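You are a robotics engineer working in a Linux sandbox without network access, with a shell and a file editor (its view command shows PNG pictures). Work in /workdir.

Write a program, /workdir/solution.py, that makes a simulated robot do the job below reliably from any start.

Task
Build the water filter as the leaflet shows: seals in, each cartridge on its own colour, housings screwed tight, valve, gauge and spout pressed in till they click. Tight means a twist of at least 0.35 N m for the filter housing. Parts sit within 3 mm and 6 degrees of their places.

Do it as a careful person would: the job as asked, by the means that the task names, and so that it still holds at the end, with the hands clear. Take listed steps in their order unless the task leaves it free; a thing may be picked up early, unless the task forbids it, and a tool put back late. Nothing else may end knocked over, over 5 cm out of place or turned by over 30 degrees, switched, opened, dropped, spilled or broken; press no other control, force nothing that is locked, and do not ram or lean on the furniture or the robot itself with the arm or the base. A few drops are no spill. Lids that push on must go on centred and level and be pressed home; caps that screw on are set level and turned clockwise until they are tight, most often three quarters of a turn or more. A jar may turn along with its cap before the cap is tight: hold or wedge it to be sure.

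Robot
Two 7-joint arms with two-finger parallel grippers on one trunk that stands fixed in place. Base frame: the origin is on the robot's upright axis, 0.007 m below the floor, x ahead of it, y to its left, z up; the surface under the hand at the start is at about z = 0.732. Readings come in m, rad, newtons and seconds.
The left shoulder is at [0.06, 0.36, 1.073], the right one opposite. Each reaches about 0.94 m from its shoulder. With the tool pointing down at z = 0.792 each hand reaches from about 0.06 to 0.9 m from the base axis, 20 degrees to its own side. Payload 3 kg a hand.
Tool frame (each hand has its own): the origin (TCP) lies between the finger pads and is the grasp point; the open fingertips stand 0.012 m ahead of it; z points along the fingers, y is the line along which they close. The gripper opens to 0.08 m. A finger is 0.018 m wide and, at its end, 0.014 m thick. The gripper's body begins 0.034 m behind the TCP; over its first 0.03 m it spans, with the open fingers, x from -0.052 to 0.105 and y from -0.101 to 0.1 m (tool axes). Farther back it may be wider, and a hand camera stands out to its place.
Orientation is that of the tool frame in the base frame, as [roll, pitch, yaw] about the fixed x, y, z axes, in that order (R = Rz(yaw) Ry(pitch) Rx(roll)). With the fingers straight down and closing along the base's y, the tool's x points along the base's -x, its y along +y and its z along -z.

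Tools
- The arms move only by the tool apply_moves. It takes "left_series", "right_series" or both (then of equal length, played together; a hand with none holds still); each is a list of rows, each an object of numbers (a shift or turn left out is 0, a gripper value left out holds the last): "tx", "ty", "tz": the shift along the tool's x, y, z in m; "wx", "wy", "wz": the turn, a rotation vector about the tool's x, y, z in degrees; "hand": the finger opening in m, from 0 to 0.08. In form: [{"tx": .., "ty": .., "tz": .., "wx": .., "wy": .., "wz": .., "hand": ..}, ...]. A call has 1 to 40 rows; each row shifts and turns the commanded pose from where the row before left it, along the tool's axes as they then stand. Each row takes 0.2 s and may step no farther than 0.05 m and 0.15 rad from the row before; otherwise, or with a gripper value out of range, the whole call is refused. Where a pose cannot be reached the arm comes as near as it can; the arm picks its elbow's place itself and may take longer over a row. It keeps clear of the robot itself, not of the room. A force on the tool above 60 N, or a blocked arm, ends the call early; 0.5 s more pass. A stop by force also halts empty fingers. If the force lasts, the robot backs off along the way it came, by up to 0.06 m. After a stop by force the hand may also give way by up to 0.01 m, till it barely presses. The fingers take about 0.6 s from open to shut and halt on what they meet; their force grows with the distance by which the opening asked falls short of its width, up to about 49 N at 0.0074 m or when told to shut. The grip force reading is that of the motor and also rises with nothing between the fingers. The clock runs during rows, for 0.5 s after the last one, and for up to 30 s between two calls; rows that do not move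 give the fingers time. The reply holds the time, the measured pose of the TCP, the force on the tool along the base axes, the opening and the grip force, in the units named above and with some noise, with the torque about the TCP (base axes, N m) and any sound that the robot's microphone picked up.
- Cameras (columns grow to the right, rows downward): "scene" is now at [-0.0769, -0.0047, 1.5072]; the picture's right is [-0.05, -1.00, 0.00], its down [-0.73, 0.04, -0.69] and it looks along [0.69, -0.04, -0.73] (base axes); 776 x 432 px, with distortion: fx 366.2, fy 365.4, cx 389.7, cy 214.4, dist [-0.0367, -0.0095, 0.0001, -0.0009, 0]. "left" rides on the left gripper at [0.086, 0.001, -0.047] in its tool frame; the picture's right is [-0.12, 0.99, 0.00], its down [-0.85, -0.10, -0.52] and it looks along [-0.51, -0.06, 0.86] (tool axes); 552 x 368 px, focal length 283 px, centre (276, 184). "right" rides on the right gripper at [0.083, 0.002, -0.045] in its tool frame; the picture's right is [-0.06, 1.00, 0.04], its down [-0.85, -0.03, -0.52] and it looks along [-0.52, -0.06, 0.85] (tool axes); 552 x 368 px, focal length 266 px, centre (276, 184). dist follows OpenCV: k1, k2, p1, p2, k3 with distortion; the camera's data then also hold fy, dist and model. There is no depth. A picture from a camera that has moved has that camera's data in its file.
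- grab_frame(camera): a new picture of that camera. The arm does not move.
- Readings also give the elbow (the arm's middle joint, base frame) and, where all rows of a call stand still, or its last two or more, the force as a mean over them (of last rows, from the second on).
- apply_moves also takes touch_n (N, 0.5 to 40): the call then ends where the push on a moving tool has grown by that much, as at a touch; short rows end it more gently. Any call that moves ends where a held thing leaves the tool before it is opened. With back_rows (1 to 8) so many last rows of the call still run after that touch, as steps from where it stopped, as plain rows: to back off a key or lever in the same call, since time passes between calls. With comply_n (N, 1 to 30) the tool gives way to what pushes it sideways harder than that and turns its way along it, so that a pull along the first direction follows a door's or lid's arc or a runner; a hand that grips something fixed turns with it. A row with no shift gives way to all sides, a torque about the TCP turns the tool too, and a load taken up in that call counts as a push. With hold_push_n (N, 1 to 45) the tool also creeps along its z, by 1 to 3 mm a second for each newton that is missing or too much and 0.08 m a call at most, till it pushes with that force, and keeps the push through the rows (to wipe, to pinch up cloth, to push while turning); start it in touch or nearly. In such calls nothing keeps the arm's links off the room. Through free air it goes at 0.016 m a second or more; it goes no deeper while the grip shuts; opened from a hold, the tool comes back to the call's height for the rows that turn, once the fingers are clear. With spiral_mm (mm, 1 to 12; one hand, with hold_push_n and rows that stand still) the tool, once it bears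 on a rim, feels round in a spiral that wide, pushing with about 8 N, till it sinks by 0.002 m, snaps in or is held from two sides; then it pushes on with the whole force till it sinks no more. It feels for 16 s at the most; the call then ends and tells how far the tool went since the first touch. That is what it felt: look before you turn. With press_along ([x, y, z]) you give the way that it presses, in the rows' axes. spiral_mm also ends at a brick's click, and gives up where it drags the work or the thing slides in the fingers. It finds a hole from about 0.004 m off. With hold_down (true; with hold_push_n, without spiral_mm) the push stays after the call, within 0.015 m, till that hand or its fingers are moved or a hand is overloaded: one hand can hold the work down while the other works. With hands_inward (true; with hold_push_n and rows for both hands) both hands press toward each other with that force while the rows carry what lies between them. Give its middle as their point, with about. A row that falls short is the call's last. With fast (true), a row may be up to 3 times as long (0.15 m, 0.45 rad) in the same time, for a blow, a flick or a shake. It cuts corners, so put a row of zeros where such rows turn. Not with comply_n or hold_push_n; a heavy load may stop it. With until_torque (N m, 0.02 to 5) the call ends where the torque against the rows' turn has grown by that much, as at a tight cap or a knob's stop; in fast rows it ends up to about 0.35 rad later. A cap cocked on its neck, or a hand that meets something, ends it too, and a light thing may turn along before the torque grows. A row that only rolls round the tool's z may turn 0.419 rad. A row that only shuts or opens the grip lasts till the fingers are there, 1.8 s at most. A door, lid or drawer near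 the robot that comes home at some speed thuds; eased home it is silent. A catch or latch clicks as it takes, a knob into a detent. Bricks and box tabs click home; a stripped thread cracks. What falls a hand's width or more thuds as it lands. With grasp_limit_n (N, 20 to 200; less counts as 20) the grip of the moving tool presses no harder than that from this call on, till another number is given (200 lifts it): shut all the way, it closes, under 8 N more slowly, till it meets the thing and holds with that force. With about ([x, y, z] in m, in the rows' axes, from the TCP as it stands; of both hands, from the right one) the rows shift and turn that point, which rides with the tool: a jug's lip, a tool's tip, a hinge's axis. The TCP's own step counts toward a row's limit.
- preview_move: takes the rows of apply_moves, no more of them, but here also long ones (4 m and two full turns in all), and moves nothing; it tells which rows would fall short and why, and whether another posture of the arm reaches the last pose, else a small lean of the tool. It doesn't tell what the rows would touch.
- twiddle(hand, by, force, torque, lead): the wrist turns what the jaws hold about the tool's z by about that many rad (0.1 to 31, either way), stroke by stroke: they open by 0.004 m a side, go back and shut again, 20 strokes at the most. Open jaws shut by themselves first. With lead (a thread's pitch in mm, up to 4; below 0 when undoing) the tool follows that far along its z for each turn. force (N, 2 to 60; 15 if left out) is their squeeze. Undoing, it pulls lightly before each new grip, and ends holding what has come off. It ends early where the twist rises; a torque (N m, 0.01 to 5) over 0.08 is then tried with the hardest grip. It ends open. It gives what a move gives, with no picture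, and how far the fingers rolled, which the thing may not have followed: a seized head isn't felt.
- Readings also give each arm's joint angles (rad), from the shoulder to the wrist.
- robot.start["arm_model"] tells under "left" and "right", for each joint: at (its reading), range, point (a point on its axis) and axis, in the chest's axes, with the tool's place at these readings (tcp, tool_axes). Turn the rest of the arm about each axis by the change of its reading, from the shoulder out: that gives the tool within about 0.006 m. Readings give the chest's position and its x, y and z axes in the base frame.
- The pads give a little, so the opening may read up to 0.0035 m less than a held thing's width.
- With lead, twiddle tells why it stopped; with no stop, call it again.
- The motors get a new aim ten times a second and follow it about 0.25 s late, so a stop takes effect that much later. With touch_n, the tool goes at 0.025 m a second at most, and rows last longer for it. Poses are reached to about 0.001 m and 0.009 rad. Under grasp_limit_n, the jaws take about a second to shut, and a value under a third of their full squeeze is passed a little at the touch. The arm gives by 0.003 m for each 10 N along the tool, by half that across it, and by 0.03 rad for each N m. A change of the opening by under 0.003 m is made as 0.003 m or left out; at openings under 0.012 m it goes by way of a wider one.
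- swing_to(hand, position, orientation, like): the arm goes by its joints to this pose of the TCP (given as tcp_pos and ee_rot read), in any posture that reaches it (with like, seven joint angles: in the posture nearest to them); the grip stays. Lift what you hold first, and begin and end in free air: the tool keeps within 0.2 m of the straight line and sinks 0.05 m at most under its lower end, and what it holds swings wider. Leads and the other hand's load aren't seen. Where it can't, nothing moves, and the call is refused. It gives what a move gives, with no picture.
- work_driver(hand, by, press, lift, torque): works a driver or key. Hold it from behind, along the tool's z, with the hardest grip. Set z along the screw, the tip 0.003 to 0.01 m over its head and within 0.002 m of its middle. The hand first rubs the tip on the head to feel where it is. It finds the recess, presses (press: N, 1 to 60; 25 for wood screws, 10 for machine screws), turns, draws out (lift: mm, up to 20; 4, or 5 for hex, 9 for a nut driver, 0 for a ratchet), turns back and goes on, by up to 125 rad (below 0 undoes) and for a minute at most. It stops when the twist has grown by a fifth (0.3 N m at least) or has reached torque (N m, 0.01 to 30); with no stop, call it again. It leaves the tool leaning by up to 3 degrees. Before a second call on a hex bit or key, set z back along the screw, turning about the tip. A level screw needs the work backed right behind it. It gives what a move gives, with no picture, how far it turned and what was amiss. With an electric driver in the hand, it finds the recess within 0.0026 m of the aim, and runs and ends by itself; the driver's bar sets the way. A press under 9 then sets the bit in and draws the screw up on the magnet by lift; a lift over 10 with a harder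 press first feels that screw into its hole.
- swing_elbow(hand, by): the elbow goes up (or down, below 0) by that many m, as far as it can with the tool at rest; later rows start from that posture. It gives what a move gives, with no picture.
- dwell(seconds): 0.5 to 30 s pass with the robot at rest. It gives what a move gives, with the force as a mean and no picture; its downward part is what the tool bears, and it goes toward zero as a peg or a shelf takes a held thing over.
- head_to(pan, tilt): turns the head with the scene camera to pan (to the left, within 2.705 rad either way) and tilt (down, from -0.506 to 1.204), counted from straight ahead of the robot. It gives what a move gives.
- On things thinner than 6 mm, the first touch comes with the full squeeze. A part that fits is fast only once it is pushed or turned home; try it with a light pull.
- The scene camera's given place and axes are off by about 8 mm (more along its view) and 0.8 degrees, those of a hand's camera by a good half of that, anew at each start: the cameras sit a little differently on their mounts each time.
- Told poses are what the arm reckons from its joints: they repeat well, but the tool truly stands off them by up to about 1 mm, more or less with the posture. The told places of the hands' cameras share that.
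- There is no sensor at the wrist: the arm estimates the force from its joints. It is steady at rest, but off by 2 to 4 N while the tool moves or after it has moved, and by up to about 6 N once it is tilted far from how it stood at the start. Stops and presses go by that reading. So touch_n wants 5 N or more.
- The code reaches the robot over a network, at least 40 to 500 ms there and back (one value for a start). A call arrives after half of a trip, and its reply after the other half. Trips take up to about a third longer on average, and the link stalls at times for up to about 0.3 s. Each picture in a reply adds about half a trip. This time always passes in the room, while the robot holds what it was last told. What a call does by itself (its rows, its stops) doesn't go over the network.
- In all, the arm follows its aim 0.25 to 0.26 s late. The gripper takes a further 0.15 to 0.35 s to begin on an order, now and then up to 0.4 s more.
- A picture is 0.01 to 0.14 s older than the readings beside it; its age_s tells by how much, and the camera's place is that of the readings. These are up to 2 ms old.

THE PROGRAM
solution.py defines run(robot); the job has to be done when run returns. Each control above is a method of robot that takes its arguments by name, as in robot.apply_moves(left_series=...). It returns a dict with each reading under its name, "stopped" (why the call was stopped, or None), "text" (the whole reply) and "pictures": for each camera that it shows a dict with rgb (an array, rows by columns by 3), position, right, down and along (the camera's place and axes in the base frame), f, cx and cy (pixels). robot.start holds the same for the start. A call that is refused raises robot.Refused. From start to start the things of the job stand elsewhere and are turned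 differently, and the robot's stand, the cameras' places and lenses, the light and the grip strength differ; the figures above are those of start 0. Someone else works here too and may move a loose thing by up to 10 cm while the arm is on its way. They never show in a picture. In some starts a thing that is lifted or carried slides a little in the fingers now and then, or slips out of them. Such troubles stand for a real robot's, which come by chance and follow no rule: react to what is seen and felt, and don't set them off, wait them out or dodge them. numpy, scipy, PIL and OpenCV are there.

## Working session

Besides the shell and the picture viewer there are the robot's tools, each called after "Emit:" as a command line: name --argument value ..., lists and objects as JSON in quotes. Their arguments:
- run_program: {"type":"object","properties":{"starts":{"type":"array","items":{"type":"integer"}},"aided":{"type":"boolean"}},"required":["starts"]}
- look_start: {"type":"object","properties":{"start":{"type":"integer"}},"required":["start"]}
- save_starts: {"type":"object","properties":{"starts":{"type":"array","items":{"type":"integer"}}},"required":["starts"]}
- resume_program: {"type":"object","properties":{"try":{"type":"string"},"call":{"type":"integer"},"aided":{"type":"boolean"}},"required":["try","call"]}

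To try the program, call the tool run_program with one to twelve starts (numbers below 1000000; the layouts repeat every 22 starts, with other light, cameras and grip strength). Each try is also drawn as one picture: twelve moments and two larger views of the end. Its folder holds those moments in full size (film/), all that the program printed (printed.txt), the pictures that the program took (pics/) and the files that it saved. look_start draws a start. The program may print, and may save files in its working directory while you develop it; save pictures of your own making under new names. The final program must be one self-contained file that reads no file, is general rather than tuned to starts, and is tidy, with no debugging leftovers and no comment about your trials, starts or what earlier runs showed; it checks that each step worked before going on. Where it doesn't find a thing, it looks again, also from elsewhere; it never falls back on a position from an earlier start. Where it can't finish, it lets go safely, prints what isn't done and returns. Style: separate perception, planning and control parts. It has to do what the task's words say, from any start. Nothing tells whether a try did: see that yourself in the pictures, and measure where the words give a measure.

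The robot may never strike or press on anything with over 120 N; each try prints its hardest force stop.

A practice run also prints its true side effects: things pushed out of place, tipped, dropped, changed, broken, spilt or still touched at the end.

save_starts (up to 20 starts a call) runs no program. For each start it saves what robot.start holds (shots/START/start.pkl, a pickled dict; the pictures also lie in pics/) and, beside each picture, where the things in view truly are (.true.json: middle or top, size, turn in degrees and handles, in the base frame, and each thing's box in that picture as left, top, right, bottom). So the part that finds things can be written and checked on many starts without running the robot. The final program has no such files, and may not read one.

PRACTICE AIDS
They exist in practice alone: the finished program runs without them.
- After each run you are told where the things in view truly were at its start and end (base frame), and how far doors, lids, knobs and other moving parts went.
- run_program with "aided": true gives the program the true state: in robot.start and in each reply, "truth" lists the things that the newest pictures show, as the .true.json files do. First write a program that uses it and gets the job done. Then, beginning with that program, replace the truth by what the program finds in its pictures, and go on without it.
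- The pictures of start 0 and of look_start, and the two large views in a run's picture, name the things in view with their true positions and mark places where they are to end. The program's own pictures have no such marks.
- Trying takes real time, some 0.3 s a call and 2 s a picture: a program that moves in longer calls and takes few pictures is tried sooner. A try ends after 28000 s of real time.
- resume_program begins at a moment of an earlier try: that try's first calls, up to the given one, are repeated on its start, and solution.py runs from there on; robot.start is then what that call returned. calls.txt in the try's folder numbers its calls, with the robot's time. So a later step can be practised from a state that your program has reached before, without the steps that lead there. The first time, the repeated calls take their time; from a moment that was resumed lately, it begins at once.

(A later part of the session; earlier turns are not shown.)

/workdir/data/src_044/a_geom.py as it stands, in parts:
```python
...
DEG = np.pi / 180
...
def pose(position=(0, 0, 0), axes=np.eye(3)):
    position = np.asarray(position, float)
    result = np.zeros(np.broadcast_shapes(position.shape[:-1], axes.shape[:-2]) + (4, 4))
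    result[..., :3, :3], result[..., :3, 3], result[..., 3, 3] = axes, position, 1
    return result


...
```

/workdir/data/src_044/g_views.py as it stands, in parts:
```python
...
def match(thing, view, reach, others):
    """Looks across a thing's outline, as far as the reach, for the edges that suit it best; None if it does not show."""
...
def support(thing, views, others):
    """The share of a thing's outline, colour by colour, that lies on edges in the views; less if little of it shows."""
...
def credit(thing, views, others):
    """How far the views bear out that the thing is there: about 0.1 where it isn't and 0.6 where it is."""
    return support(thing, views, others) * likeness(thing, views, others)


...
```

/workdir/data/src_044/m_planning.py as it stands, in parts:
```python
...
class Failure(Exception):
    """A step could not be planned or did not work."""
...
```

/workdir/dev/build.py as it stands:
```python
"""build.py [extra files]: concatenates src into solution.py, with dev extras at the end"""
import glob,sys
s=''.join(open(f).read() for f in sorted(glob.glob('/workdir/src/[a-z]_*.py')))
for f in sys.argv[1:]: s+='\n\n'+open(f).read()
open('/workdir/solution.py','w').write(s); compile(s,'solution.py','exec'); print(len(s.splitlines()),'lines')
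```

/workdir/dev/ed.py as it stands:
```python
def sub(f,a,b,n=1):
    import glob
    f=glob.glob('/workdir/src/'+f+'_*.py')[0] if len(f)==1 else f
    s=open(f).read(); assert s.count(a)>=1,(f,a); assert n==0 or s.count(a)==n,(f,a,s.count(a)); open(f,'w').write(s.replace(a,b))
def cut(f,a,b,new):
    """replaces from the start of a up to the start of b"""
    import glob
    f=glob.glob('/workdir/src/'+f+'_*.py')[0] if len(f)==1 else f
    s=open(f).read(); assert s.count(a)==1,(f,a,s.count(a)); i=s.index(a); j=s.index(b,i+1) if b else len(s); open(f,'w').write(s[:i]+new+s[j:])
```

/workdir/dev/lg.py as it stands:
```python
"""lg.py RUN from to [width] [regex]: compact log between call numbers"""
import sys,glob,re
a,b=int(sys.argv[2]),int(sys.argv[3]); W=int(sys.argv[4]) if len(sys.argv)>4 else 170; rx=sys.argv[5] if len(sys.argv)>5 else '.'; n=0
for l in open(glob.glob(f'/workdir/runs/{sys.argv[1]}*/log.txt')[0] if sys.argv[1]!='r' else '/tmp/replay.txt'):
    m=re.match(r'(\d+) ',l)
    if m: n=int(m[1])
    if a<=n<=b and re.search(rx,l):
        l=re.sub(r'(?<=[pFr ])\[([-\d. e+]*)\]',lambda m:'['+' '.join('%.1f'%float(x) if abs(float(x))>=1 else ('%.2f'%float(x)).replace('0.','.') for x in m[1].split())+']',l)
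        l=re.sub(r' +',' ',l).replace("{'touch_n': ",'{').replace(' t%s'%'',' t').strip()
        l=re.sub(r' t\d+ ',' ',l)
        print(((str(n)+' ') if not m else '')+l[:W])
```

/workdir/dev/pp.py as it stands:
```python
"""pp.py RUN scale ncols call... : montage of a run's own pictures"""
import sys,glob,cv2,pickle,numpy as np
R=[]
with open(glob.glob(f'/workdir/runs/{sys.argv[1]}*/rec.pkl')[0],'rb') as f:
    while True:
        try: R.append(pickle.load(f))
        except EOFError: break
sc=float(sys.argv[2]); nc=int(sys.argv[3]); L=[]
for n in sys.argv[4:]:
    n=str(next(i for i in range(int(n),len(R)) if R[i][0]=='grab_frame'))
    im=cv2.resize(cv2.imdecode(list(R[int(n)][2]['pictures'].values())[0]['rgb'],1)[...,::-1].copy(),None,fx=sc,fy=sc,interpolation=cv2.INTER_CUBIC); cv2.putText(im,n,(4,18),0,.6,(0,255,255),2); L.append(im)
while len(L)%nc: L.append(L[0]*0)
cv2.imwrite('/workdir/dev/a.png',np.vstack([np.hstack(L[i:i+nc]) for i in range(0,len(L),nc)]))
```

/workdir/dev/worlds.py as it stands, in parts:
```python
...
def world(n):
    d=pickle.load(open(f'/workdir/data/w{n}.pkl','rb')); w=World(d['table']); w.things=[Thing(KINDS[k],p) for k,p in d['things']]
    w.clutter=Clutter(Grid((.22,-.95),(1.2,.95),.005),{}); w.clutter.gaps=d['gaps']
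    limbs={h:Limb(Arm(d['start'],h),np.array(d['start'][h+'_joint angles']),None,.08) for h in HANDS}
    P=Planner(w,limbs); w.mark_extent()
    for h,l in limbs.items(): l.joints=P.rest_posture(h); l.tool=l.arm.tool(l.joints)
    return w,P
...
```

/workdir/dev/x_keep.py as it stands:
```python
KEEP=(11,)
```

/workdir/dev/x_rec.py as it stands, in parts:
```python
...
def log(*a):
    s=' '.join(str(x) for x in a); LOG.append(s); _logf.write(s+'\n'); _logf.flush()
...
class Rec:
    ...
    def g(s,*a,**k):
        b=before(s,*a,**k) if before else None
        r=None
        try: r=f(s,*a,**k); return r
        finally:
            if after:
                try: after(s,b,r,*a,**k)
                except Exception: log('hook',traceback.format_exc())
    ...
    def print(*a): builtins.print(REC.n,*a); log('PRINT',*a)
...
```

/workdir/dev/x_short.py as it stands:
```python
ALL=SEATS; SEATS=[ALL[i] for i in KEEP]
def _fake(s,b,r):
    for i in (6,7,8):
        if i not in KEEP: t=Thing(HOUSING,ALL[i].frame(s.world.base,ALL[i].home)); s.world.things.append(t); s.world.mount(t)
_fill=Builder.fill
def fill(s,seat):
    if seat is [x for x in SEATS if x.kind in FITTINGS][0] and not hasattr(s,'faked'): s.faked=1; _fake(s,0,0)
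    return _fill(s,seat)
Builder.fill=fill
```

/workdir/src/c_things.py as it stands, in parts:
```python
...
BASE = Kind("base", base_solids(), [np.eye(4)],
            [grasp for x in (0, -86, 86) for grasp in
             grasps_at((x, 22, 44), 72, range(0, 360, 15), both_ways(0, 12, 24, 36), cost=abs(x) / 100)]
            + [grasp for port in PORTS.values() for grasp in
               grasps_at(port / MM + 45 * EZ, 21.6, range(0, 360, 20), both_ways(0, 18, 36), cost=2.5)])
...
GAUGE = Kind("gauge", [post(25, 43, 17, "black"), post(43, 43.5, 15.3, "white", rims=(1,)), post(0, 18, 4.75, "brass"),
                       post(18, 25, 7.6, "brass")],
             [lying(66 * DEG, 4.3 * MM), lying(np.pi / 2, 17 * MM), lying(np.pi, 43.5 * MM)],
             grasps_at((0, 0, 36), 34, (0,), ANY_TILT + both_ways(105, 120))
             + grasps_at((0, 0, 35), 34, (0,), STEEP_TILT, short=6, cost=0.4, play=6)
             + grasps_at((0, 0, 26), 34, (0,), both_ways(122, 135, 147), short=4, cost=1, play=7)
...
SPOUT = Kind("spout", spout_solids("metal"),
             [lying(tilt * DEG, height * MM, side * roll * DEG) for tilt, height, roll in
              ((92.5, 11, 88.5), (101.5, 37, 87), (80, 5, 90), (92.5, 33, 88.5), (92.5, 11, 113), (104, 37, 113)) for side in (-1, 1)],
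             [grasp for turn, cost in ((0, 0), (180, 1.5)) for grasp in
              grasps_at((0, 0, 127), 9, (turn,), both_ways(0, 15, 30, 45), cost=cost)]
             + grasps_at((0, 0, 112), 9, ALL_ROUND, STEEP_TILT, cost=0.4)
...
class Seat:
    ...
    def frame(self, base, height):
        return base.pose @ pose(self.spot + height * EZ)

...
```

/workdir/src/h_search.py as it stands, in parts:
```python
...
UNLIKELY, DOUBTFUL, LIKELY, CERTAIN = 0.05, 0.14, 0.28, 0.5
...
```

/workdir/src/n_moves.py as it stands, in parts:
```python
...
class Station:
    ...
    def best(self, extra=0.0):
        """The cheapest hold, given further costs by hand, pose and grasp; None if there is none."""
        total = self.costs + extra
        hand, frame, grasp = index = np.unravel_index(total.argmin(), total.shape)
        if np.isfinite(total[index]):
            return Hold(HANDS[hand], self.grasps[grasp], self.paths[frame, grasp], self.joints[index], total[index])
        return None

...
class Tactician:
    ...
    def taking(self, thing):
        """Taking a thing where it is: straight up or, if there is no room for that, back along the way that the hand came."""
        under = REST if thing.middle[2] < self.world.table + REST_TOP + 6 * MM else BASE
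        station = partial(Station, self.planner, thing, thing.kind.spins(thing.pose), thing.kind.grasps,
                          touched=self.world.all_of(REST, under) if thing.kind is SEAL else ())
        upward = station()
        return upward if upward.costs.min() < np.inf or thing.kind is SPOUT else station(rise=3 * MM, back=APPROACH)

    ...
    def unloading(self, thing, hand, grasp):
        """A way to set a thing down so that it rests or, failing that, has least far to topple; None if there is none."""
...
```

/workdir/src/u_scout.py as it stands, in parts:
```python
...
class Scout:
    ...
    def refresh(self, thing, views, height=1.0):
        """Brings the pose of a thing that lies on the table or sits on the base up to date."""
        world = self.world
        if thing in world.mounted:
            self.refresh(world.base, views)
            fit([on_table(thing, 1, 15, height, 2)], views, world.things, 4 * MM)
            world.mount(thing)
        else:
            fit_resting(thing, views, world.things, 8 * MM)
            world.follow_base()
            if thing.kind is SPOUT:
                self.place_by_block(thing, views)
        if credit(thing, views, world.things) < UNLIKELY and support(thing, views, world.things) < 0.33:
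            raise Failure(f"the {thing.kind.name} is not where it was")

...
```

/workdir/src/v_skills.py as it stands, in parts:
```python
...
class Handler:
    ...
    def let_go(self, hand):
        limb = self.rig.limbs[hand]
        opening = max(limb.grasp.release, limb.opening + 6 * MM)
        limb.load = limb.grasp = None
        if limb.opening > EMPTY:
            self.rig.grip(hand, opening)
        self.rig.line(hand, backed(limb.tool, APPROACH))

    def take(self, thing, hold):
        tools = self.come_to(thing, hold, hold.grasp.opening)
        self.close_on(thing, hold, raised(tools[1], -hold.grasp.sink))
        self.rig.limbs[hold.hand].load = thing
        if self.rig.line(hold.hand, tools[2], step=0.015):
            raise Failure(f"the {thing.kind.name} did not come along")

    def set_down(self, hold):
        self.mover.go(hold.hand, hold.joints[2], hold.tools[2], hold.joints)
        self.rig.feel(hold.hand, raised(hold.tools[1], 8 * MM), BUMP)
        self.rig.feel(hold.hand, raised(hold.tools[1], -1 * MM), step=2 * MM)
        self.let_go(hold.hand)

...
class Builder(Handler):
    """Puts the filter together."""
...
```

```bash
cd /workdir && python dev/lg.py 044_start104 88 100 200 | grep -v found; for r in runs/04[2-4]*; do python dev/lg.py $(basename $r) 1 2000 130 'grip 0 .*w(6[5-9]|7)' | sed "s|^|$r |"; done; python dev/lg.py 044_start91 1 900 400 'over|60 N|above'; python dev/lg.py 044_start95 215 230 300
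```

```text
88 pic right
88 in_seat 0.00 [1.1 21.0 35.3] r[-.04 -1.9 -.01] TE [-179.4 -68.1 -21.7] yaw 6.0 tilt 0
88 ===== seal at the black spigot
89 r grip 80 p[573.0 -148.6 1052.6] F[-1.2 -1.6 .90] T[ 0.34 -0.33 0.09] w80.0
90 r swing p[784.9 -271.7 822.1] F[-.20 -.80 1.1] T[ 0.08 -0.02 0.13] w80.0 q[ 0.13 0.87 -0.01 1.4 0.01 0.87 1.12]
91 pic right
91 refresh base moved [.39 -.29 .00] 0.1deg sup 0.71 like 0.78 TE [-.76 1.2 .35] yaw 3.0 tilt 0
92 r rows5 {8.0} p[785.0 -272.1 762.5] F[-.70 -.70 1.7] T[ 0.15 -0.2 0.23] w80.0
93 r grip 0 p[785.0 -272.1 762.5] F[-2.4 -1.2 1.6] T[ 0.5 -0.98 0.38] w71.3
94 r rows16 p[765.7 -247.4 764.0] F[-7.9 1.1 2.1] T[ 0.1 -0.28 -0.47] w29.4 ['stopped in row 16 (right hand): the held thing left the tool; the commanded pose is now the measured one']
95 r grip 80 p[764.0 -240.9 764.3] F[-2.8 8.2 -.10] T[ 0.32 -0.24 0.07] w78.4
96 r rows2 p[766.8 -242.9 822.9] F[.20 -1.3 -.10] T[ 0.22 -0.18 0.16] w80.0
97 r swing p[766.5 -336.8 882.4] F[.70 -1.1 -.20] T[ 0.23 -0.09 0.15] w80.0 q[-0.22 0.77 0.25 1.44 0.12 1.04 -1.65]
98 pic right
99 r swing p[721.2 -216.3 901.0] F[.20 -1.9 -.40] T[ 0.28 -0.16 -0.01] w80.0 q[ 0. 0.63 0.28 1.61 -0.31 1. 0.58]
100 pic right
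runs/042_start79 169 r grip 0 p[769.5 -65.3 775.9] F[-.40 3.7 -2.4] T[-0.57 0.31 -0.24] w71.3
runs/042_start82 57 r grip 0 p[783.0 -271.4 761.0] F[.20 -.60 3.2] T[-0.15 0.63 0.04] w71.4
runs/043_start101 122 r grip 0 p[775.3 -61.5 777.6] F[-1.2 -.80 1.0] T[0.21 0.05 0.14] w71.0
runs/044_start101 116 r grip 0 p[773.4 -58.7 776.7] F[.60 .50 -.20] T[0.11 0.04 0.05] w71.0
runs/044_start104 93 r grip 0 p[785.0 -272.1 762.5] F[-2.4 -1.2 1.6] T[ 0.5 -0.98 0.38] w71.3
runs/044_start104 149 r grip 0 p[802.8 -234.7 762.4] F[-2.0 -1.3 .10] T[ 0.5 -0.86 0.31] w71.3
runs/044_start104 205 r grip 0 p[778.2 -235.9 762.5] F[-.50 -.80 .90] T[ 0.04 -0.11 0.2 ] w71.3
runs/044_start104 261 r grip 0 p[770.1 -231.8 762.6] F[-.50 -1.3 -.70] T[ 0.2 -0.41 0.28] w71.3
82 r rows11 {25} p[521.4 -226.1 775.9] F[-.10 -.80 .70] T[ 0.18 -0.04 -0.04] w22.0 ['stopped in row 11 (right hand): F passed its limit at 60 N (the readings are from after the stop); the commanded pose is now the measured one']
215 r swing p[839.7 -137.1 877.3] F[-.40 -.80 -1.4] T[ 0.19 -0.15 0.08] w57.6 q[ 0.07 1.02 0.24 1.06 0.21 0.91 -1.05]
216 r swing p[816.8 -147.5 937.0] F[-1.7 -.20 -1.8] T[ 0.02 -0.22 -0.22] w57.6 q[-0.05 0.92 0.36 1.12 0.29 1.07 -0.55]
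217 r swing p[786.0 -153.4 1008.5] F[-.50 -.20 -1.7] T[ 0.01 -0.17 -0.19] w57.6 q[-0.17 0.83 0.47 1.16 0.39 1.26 -0.06]
218 r swing p[746.6 -156.7 1084.4] F[-1.1 -1.1 -1.9] T[-0.06 -0.2 -0.32] w57.6 q[-0.29 0.73 0.57 1.21 0.49 1.44 0.43]
219 r swing p[684.5 -163.9 998.8] F[-.90 -.30 -.90] T[-0.2 -0.25 -0.24] w57.6 q[-0.48 1.01 0.77 1.29 0.59 1.66 1.09]
220 l swing p[676.7 -56.8 910.5] F[-.80 .60 -.40] T[-0.22 -0.13 0.18] w21.8 q[ 0.14 0.74 0.47 1.6 0.29 0.64 -1.33]
221 pic left
222 pic right
222 refresh base moved [-.54 -.61 .00] 0.1deg sup 0.57 like 0.60 TE [.38 .58 .75] yaw 77.0 tilt 0
222 load slid [-1.7 .65 8.7] r[-.02 .16 .46] in base [6.1 27.4 146.4] r[-.05 .42 -135.1] sup [.26 .11 .58 .06] d [.20 .23] TE [4.1 -7.0 60.6] yaw 166.0 tilt 3 | base 0.35 0.75] yaw 77.0 tilt 0
223 r swing p[688.2 -171.6 1001.5] F[-1.9 .70 -1.3] T[-0.18 -0.14 -0.13] w57.6 q[-0.48 1.01 0.76 1.26 0.58 1.68 1.09]
224 l swing p[676.7 -56.7 910.6] F[-.80 .60 -.40] T[-0.22 -0.14 0.17] w21.8 q[ 0.14 0.74 0.47 1.6 0.29 0.63 -1.34]
225 pic left
226 pic right
226 refresh base moved [-.12 -.39 .00] 0.0deg sup 0.58 like 0.62 TE [.38 .74 .75] yaw 77.0 tilt 0
226 load slid [-2.3 -.69 -1.7] r[-.30 4.7 -1.1] in base [6.7 25.8 148.9] r[5.9 .70 -135.0] sup [.23 .08 .59 .07] d [.20 .23] TE [4.3 -9.1 61.3] yaw 166.0 tilt 2 | base 0.48 0.75] yaw 77.0 tilt 0
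227 r rows4 {12.0} p[688.2 -168.8 921.3] F[-1.3 .10 .50] T[-0.14 -0.11 -0.17] w57.6 ["stopped in row 4 (right hand): F changed by as much as was asked; the commanded pose now lies on the row's line, as far along as the tool got"]
228 r rows1 {12.0} p[688.0 -168.7 921.3] F[-.10 -.40 .10] T[-0.22 -0.07 -0.14] w57.6 ["stopped in row 1 (right hand): F changed by as much as was asked; the commanded pose now lies on the row's line, as far along as the tool got"]
228 PRINT housing at the black spigot: the housing met something on its way down
229 r rows5 p[687.5 -169.2 1002.8] F[-.60 -.40 -1.9] T[-0.16 -0.1 -0.14] w57.6
230 r swing p[644.9 -217.1 1085.2] F[-1.4 -.40 -1.7] T[-0.12 0.02 -0.18] w57.6 q[-0.37 0.56 0.52 1.4 0.45 1.76 0.82]
```

```bash
cd /workdir && python dev/lg.py 044_start95 203 214 200 | grep -v found; python dev/lg.py 044_start95 1 60 200 'found housing'; python dev/pp.py 044_start95 1 3 $(python dev/lg.py 044_start95 203 222 100 'pic ' | awk '{print $1}' | tail -3)
```

```text
203 r grip 47 p[703.3 -77.5 842.6] F[-.50 .00 .00] T[0.07 0.04 0.03] w47.5
204 r rows2 p[703.4 -76.7 902.7] F[-1.0 .50 .20] T[-0.1 -0.13 -0.04] w47.5
205 pic right
206 r swing p[687.8 -76.8 944.7] F[-1.3 .30 -1.9] T[-0.08 -0.24 -0.16] w47.5 q[ 0.28 0.44 0.15 1.92 -0.29 0.45 -2.33]
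207 pic right
207 refresh base moved [.11 -.02 .00] 0.0deg sup 0.75 like 0.75 TE [-.16 -.03 .75] yaw 77.0 tilt 0
207 refresh orange cartridge moved [.36 .30 .91] 0.1deg sup 0.74 like 0.97 [86.3 21.9 28.9] r[.07 .09 -59.8] TE [.40 .90 -.89] yaw 20.0 tilt 0
207 ===== housing at the black spigot
207 pick ['right tilt 78 w58 cost 4.0', None]
208 r grip 80 p[687.8 -76.8 944.6] F[-1.5 .40 -1.8] T[-0.08 -0.24 -0.15] w79.4
209 r swing p[840.0 -112.2 950.3] F[-1.3 1.1 .10] T[-0.27 -0.34 -0.12] w79.4 q[ 0.21 0.81 0.12 1.31 0.05 0.62 -1.83]
210 r swing p[847.0 -135.7 816.7] F[-.20 .70 .40] T[-0.24 -0.13 0.07] w79.4 q[ 0.17 1.09 0.13 1.11 0.14 0.68 -1.65]
211 pic right
211 refresh housing moved [-.26 1.5 .00] 3.6deg sup 0.20 like 0.26 TE [-.64 -56.7 .30] yaw 5.0 tilt 90
212 r rows5 {8.0} p[856.8 -119.3 760.1] F[-1.1 -.20 .50] T[-0.05 -0.21 0. ] w79.4
213 r grip 0 p[856.7 -119.2 759.9] F[-.80 -.10 .40] T[-0.07 -0.19 -0.02] w57.6
214 r rows5 p[855.5 -119.0 829.8] F[-1.0 -.70 -2.9] T[ 0.02 -0.26 -0.11] w57.6
28 found housing 0.32 [381.1 170.2 758.1]
28 found housing 0.32 [851.5 -73.7 758.1]
28 found housing 0.32 [639.2 301.2 758.1]
50 found housing 0.35 [851.6 -72.1 757.7]
50 found housing 0.35 [851.6 -72.1 757.7]
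50 found housing 0.33 [380.1 169.7 757.7]
50 found housing 0.33 [380.1 169.7 757.7]
50 found housing 0.31 [638.5 301.7 757.7]
50 found housing 0.31 [638.5 301.7 757.7]
```

View /workdir/dev/a.png

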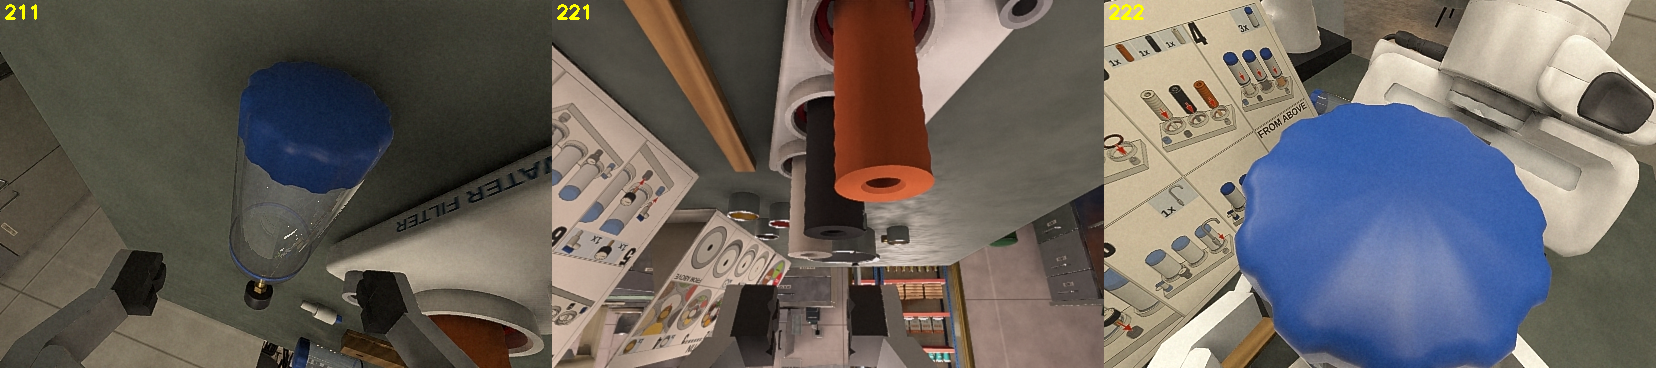

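```bash
cd /workdir && cat > /tmp/d.py <<'EOF'
import glob,re,numpy as np,collections
D=collections.defaultdict(list)
for f in sorted(glob.glob('/workdir/runs/04*/log.txt')+glob.glob('/workdir/runs/03[7-9]*/log.txt')):
    for l in open(f):
        m=re.search(r'(\d+)\s+refresh (.*?) moved .*sup ([\d.]+) like ([-\d.]+)(.*?)TE \[(.*?)\]',l)
        if m:
            te=np.array(list(map(float,m[6].split()))); k=m[2].split()[-1]+(' mounted' if '[' in m[5] else '')
            D[k].append((round(float(m[3])*float(m[4]),2),float(m[3]),round(np.hypot(*te[:2])),f.split('/')[3][:12]+':'+m[1]))
for k,v in D.items():
    v.sort(); print(k,len(v),'median',v[len(v)//2][0]); print('   ',v[:7]); print('    WRONG',[x for x in v if x[2]>7][-6:])
EOF
python /tmp/d.py
```

```text
(no output)
```

```bash
cd /workdir && grep -m3 refresh runs/044_start95/log.txt; sed -i 's/(\\d+)\\s+refresh/(\\d+)\\]?\\s+refresh/' /tmp/d.py; python /tmp/d.py
```

```text
   refresh seal moved [0.19 0.09 0.  ] 0.0deg sup 0.71 like 0.93  TE [-0.41  0.67 -0.  ] yaw -172.0 tilt 0
   refresh base moved [0.03 0.2  0.  ] 0.0deg sup 0.74 like 0.79  TE [0.84 0.07 0.75] yaw 78.0 tilt 0
   refresh base moved [-0.1  -0.29  0.  ] 0.0deg sup 0.74 like 0.74  TE [0.92 0.29 0.75] yaw 78.0 tilt 0
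```

```bash
cd /workdir && cat > /tmp/d.py <<'EOF'
import glob,re,numpy as np,collections
D=collections.defaultdict(list)
for f in sorted(glob.glob('/workdir/runs/04*/log.txt')+glob.glob('/workdir/runs/03[7-9]*/log.txt')):
    n='0'
    for l in open(f):
        m=re.match(r'\[?(\d+)',l)
        if m: n=m[1]
        m=re.search(r'()refresh (.*?) moved .*sup ([\d.]+) like ([-\d.]+)(.*?)TE \[(.*?)\]',l)
        if m:
            te=np.array(list(map(float,m[6].split()))); k=m[2].split()[-1]+(' mounted' if '[' in m[5] else '')
            D[k].append((round(float(m[3])*float(m[4]),2),float(m[3]),round(np.hypot(*te[:2])),f.split('/')[3].replace('start','')+':'+n))
for k,v in D.items():
    v.sort(); print(k,len(v),'median',v[len(v)//2][0]); print('   ',v[:7]); print('    WRONG',[x for x in v if x[2]>7][-6:])
EOF
python /tmp/d.py
```

```text
seal 125 median 0.6
    [(0.43, 0.51, 1, '044_88:85'), (0.46, 0.51, 0, '044_96:96'), (0.48, 0.58, 0, '043_107:55'), (0.5, 0.58, 1, '043_107:87'), (0.51, 0.59, 1, '044_88:49'), (0.52, 0.54, 1, '038_10:89'), (0.52, 0.59, 0, '039_21:54')]
    WRONG []
base 2924 median 0.55
    [(0.0, 0.0, 1, '041_3:152'), (0.0, 0.0, 1, '041_3:219'), (0.01, 0.11, 43, '039_19:463'), (0.02, 0.11, 44, '039_19:601'), (0.02, 0.12, 43, '039_19:496'), (0.02, 0.12, 44, '039_19:707'), (0.02, 0.12, 45, '039_19:531')]
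    WRONG [(0.02, 0.12, 44, '039_19:707'), (0.02, 0.12, 45, '039_19:531'), (0.02, 0.12, 45, '039_19:566'), (0.02, 0.12, 45, '039_19:672'), (0.02, 0.13, 45, '039_19:637'), (0.34, 0.45, 8, '039_20:373')]
seal mounted 120 median 0.64
    [(0.24, 0.48, 5, '042_79:164'), (0.24, 0.48, 5, '042_79:397'), (0.25, 0.47, 4, '042_79:254'), (0.5, 0.62, 0, '039_12:161'), (0.53, 0.71, 1, '044_101:111'), (0.53, 0.72, 0, '043_101:115'), (0.54, 0.67, 0, '044_90:143')]
    WRONG []
cartridge 133 median 0.63
    [(0.04, 0.56, 0, '038_13:241'), (0.04, 0.56, 0, '038_13:341'), (0.04, 0.57, 0, '038_13:291'), (0.04, 0.57, 0, '038_13:492'), (0.04, 0.57, 1, '038_13:192'), (0.04, 0.58, 1, '038_13:542'), (0.05, 0.57, 0, '038_13:392')]
    WRONG [(0.08, 0.14, 9, '042_79:519')]
cartridge mounted 116 median 0.65
    [(0.23, 0.6, 0, '038_31:200'), (0.26, 0.58, 1, '044_101:230'), (0.27, 0.59, 1, '043_101:224'), (0.3, 0.52, 1, '039_14:193'), (0.34, 0.48, 1, '037_5:323'), (0.35, 0.58, 1, '044_123:207'), (0.4, 0.45, 2, '043_107:192')]
    WRONG []
housing 140 median 0.42
    [(0.0, 0.08, 53, '043_92:244'), (0.0, 0.1, 50, '043_105:386'), (0.01, 0.09, 48, '044_123:488'), (0.01, 0.15, 70, '039_11:409'), (0.05, 0.2, 57, '044_95:211'), (0.1, 0.16, 20, '044_96:409'), (0.14, 0.41, 2, '044_123:420')]
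    WRONG [(0.0, 0.08, 53, '043_92:244'), (0.0, 0.1, 50, '043_105:386'), (0.01, 0.09, 48, '044_123:488'), (0.01, 0.15, 70, '039_11:409'), (0.05, 0.2, 57, '044_95:211'), (0.1, 0.16, 20, '044_96:409')]
housing mounted 108 median 0.48
    [(0.42, 0.45, 1, '037_9:436'), (0.42, 0.45, 1, '043_107:293'), (0.43, 0.46, 1, '044_91:512'), (0.43, 0.46, 1, '044_96:390'), (0.43, 0.46, 1, '044_96:547'), (0.44, 0.47, 1, '043_107:381'), (0.44, 0.48, 1, '039_14:298')]
    WRONG []
valve 62 median 0.51
    [(0.0, 0.02, 83, '037_5:580'), (0.0, 0.04, 96, '042_81:486'), (0.0, 0.12, 53, '044_104:807'), (0.37, 0.54, 1, '038_6:511'), (0.38, 0.52, 1, '044_96:588'), (0.4, 0.5, 2, '044_88:483'), (0.4, 0.51, 0, '043_97:548')]
    WRONG [(0.0, 0.02, 83, '037_5:580'), (0.0, 0.04, 96, '042_81:486'), (0.0, 0.12, 53, '044_104:807')]
spout 53 median 0.2
    [(0.03, 0.14, 59, '041_4:185'), (0.09, 0.22, 1, '044_91:757'), (0.1, 0.2, 0, '043_108:726'), (0.12, 0.2, 1, '039_17:577'), (0.12, 0.24, 1, '043_89:642'), (0.12, 0.25, 1, '044_101:595'), (0.12, 0.29, 0, '044_96:812')]
    WRONG [(0.03, 0.14, 59, '041_4:185')]
valve mounted 126 median 0.56
    [(0.22, 0.35, 5, '042_83:503'), (0.22, 0.35, 5, '042_83:556'), (0.22, 0.35, 5, '042_83:612'), (0.22, 0.36, 5, '042_83:668'), (0.23, 0.37, 5, '042_83:719'), (0.24, 0.38, 4, '042_83:824'), (0.25, 0.39, 4, '042_83:771')]
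    WRONG []
gauge 45 median 0.5
    [(0.06, 0.36, 2, '043_106:546'), (0.07, 0.34, 1, '044_123:791'), (0.09, 0.38, 2, '044_91:684'), (0.11, 0.54, 1, '044_101:733'), (0.21, 0.37, 5, '039_20:587'), (0.24, 0.48, 2, '044_88:570'), (0.27, 0.6, 1, '039_14:659')]
    WRONG []
gauge mounted 131 median 0.61
    [(0.4, 0.62, 0, '040_4:189'), (0.42, 0.63, 0, '040_4:176'), (0.43, 0.62, 0, '040_4:241'), (0.43, 0.65, 1, '040_4:202'), (0.44, 0.63, 1, '040_4:228'), (0.44, 0.65, 1, '040_4:163'), (0.46, 0.7, 1, '042_82:670')]
    WRONG []
spout mounted 86 median 0.32
    [(0.01, 0.1, 110, '039_12:916'), (0.01, 0.13, 108, '039_12:1018'), (0.02, 0.12, 50, '039_12:771'), (0.02, 0.13, 85, '039_12:675'), (0.02, 0.14, 90, '038_6:710'), (0.17, 0.42, 2, '041_17:157'), (0.19, 0.34, 1, '044_96:865')]
    WRONG [(0.01, 0.1, 110, '039_12:916'), (0.01, 0.13, 108, '039_12:1018'), (0.02, 0.12, 50, '039_12:771'), (0.02, 0.13, 85, '039_12:675'), (0.02, 0.14, 90, '038_6:710')]
```

```bash
cd /workdir && cat > /tmp/e.py <<'EOF'
exec(open('/workdir/dev/ed.py').read())
sub('u','''        if credit(thing, views, world.things) < UNLIKELY and support(thing, views, world.things) < 0.33:
''','''        least = UNLIKELY if thing.kind in (BASE, SPOUT) else DOUBTFUL
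        if credit(thing, views, world.things) < least and support(thing, views, world.things) < 0.3:
''')
EOF
python /tmp/e.py; echo "KEEP=(9,10,11)
ALL=SEATS; SEATS=[ALL[i] for i in KEEP]" > dev/x_keep.py; cat > dev/x_drop.py <<'EOF'
_choose=Builder.choose; _forced={}
def choose(s,seat,rel_):
    thing,hold,detour=_choose(s,seat,rel_)
    n=_forced.get(seat,0)
    if n<2 and seat.kind is not SPOUT and (seat.kind is not GAUGE or thing.pose[2,2]>-.5):
        _forced[seat]=n+1
        if seat.kind is GAUGE and n==0:
            h=s.tactician.taking(thing).best([0 if g.tilt>115*DEG else np.inf for g in GAUGE.grasps])
            if h:
                s.take(thing,h); R=GAUGE.rests; GAUGE.rests=[R[2]]*2
                l=s.tactician.unloading(thing,h.hand,h.grasp); GAUGE.rests=R
                log('   forced leaving',l.frame[2,:3]); s.set_down(l); raise Failure('forced face down')
        s.take(thing,hold); s.let_go(hold.hand)
        raise Failure('forced drop')
    return thing,hold,detour
Builder.choose=choose
EOF
python dev/build.py dev/x_rec.py dev/x_keep.py dev/x_short.py dev/x_drop.py
```

```text
2942 lines
```

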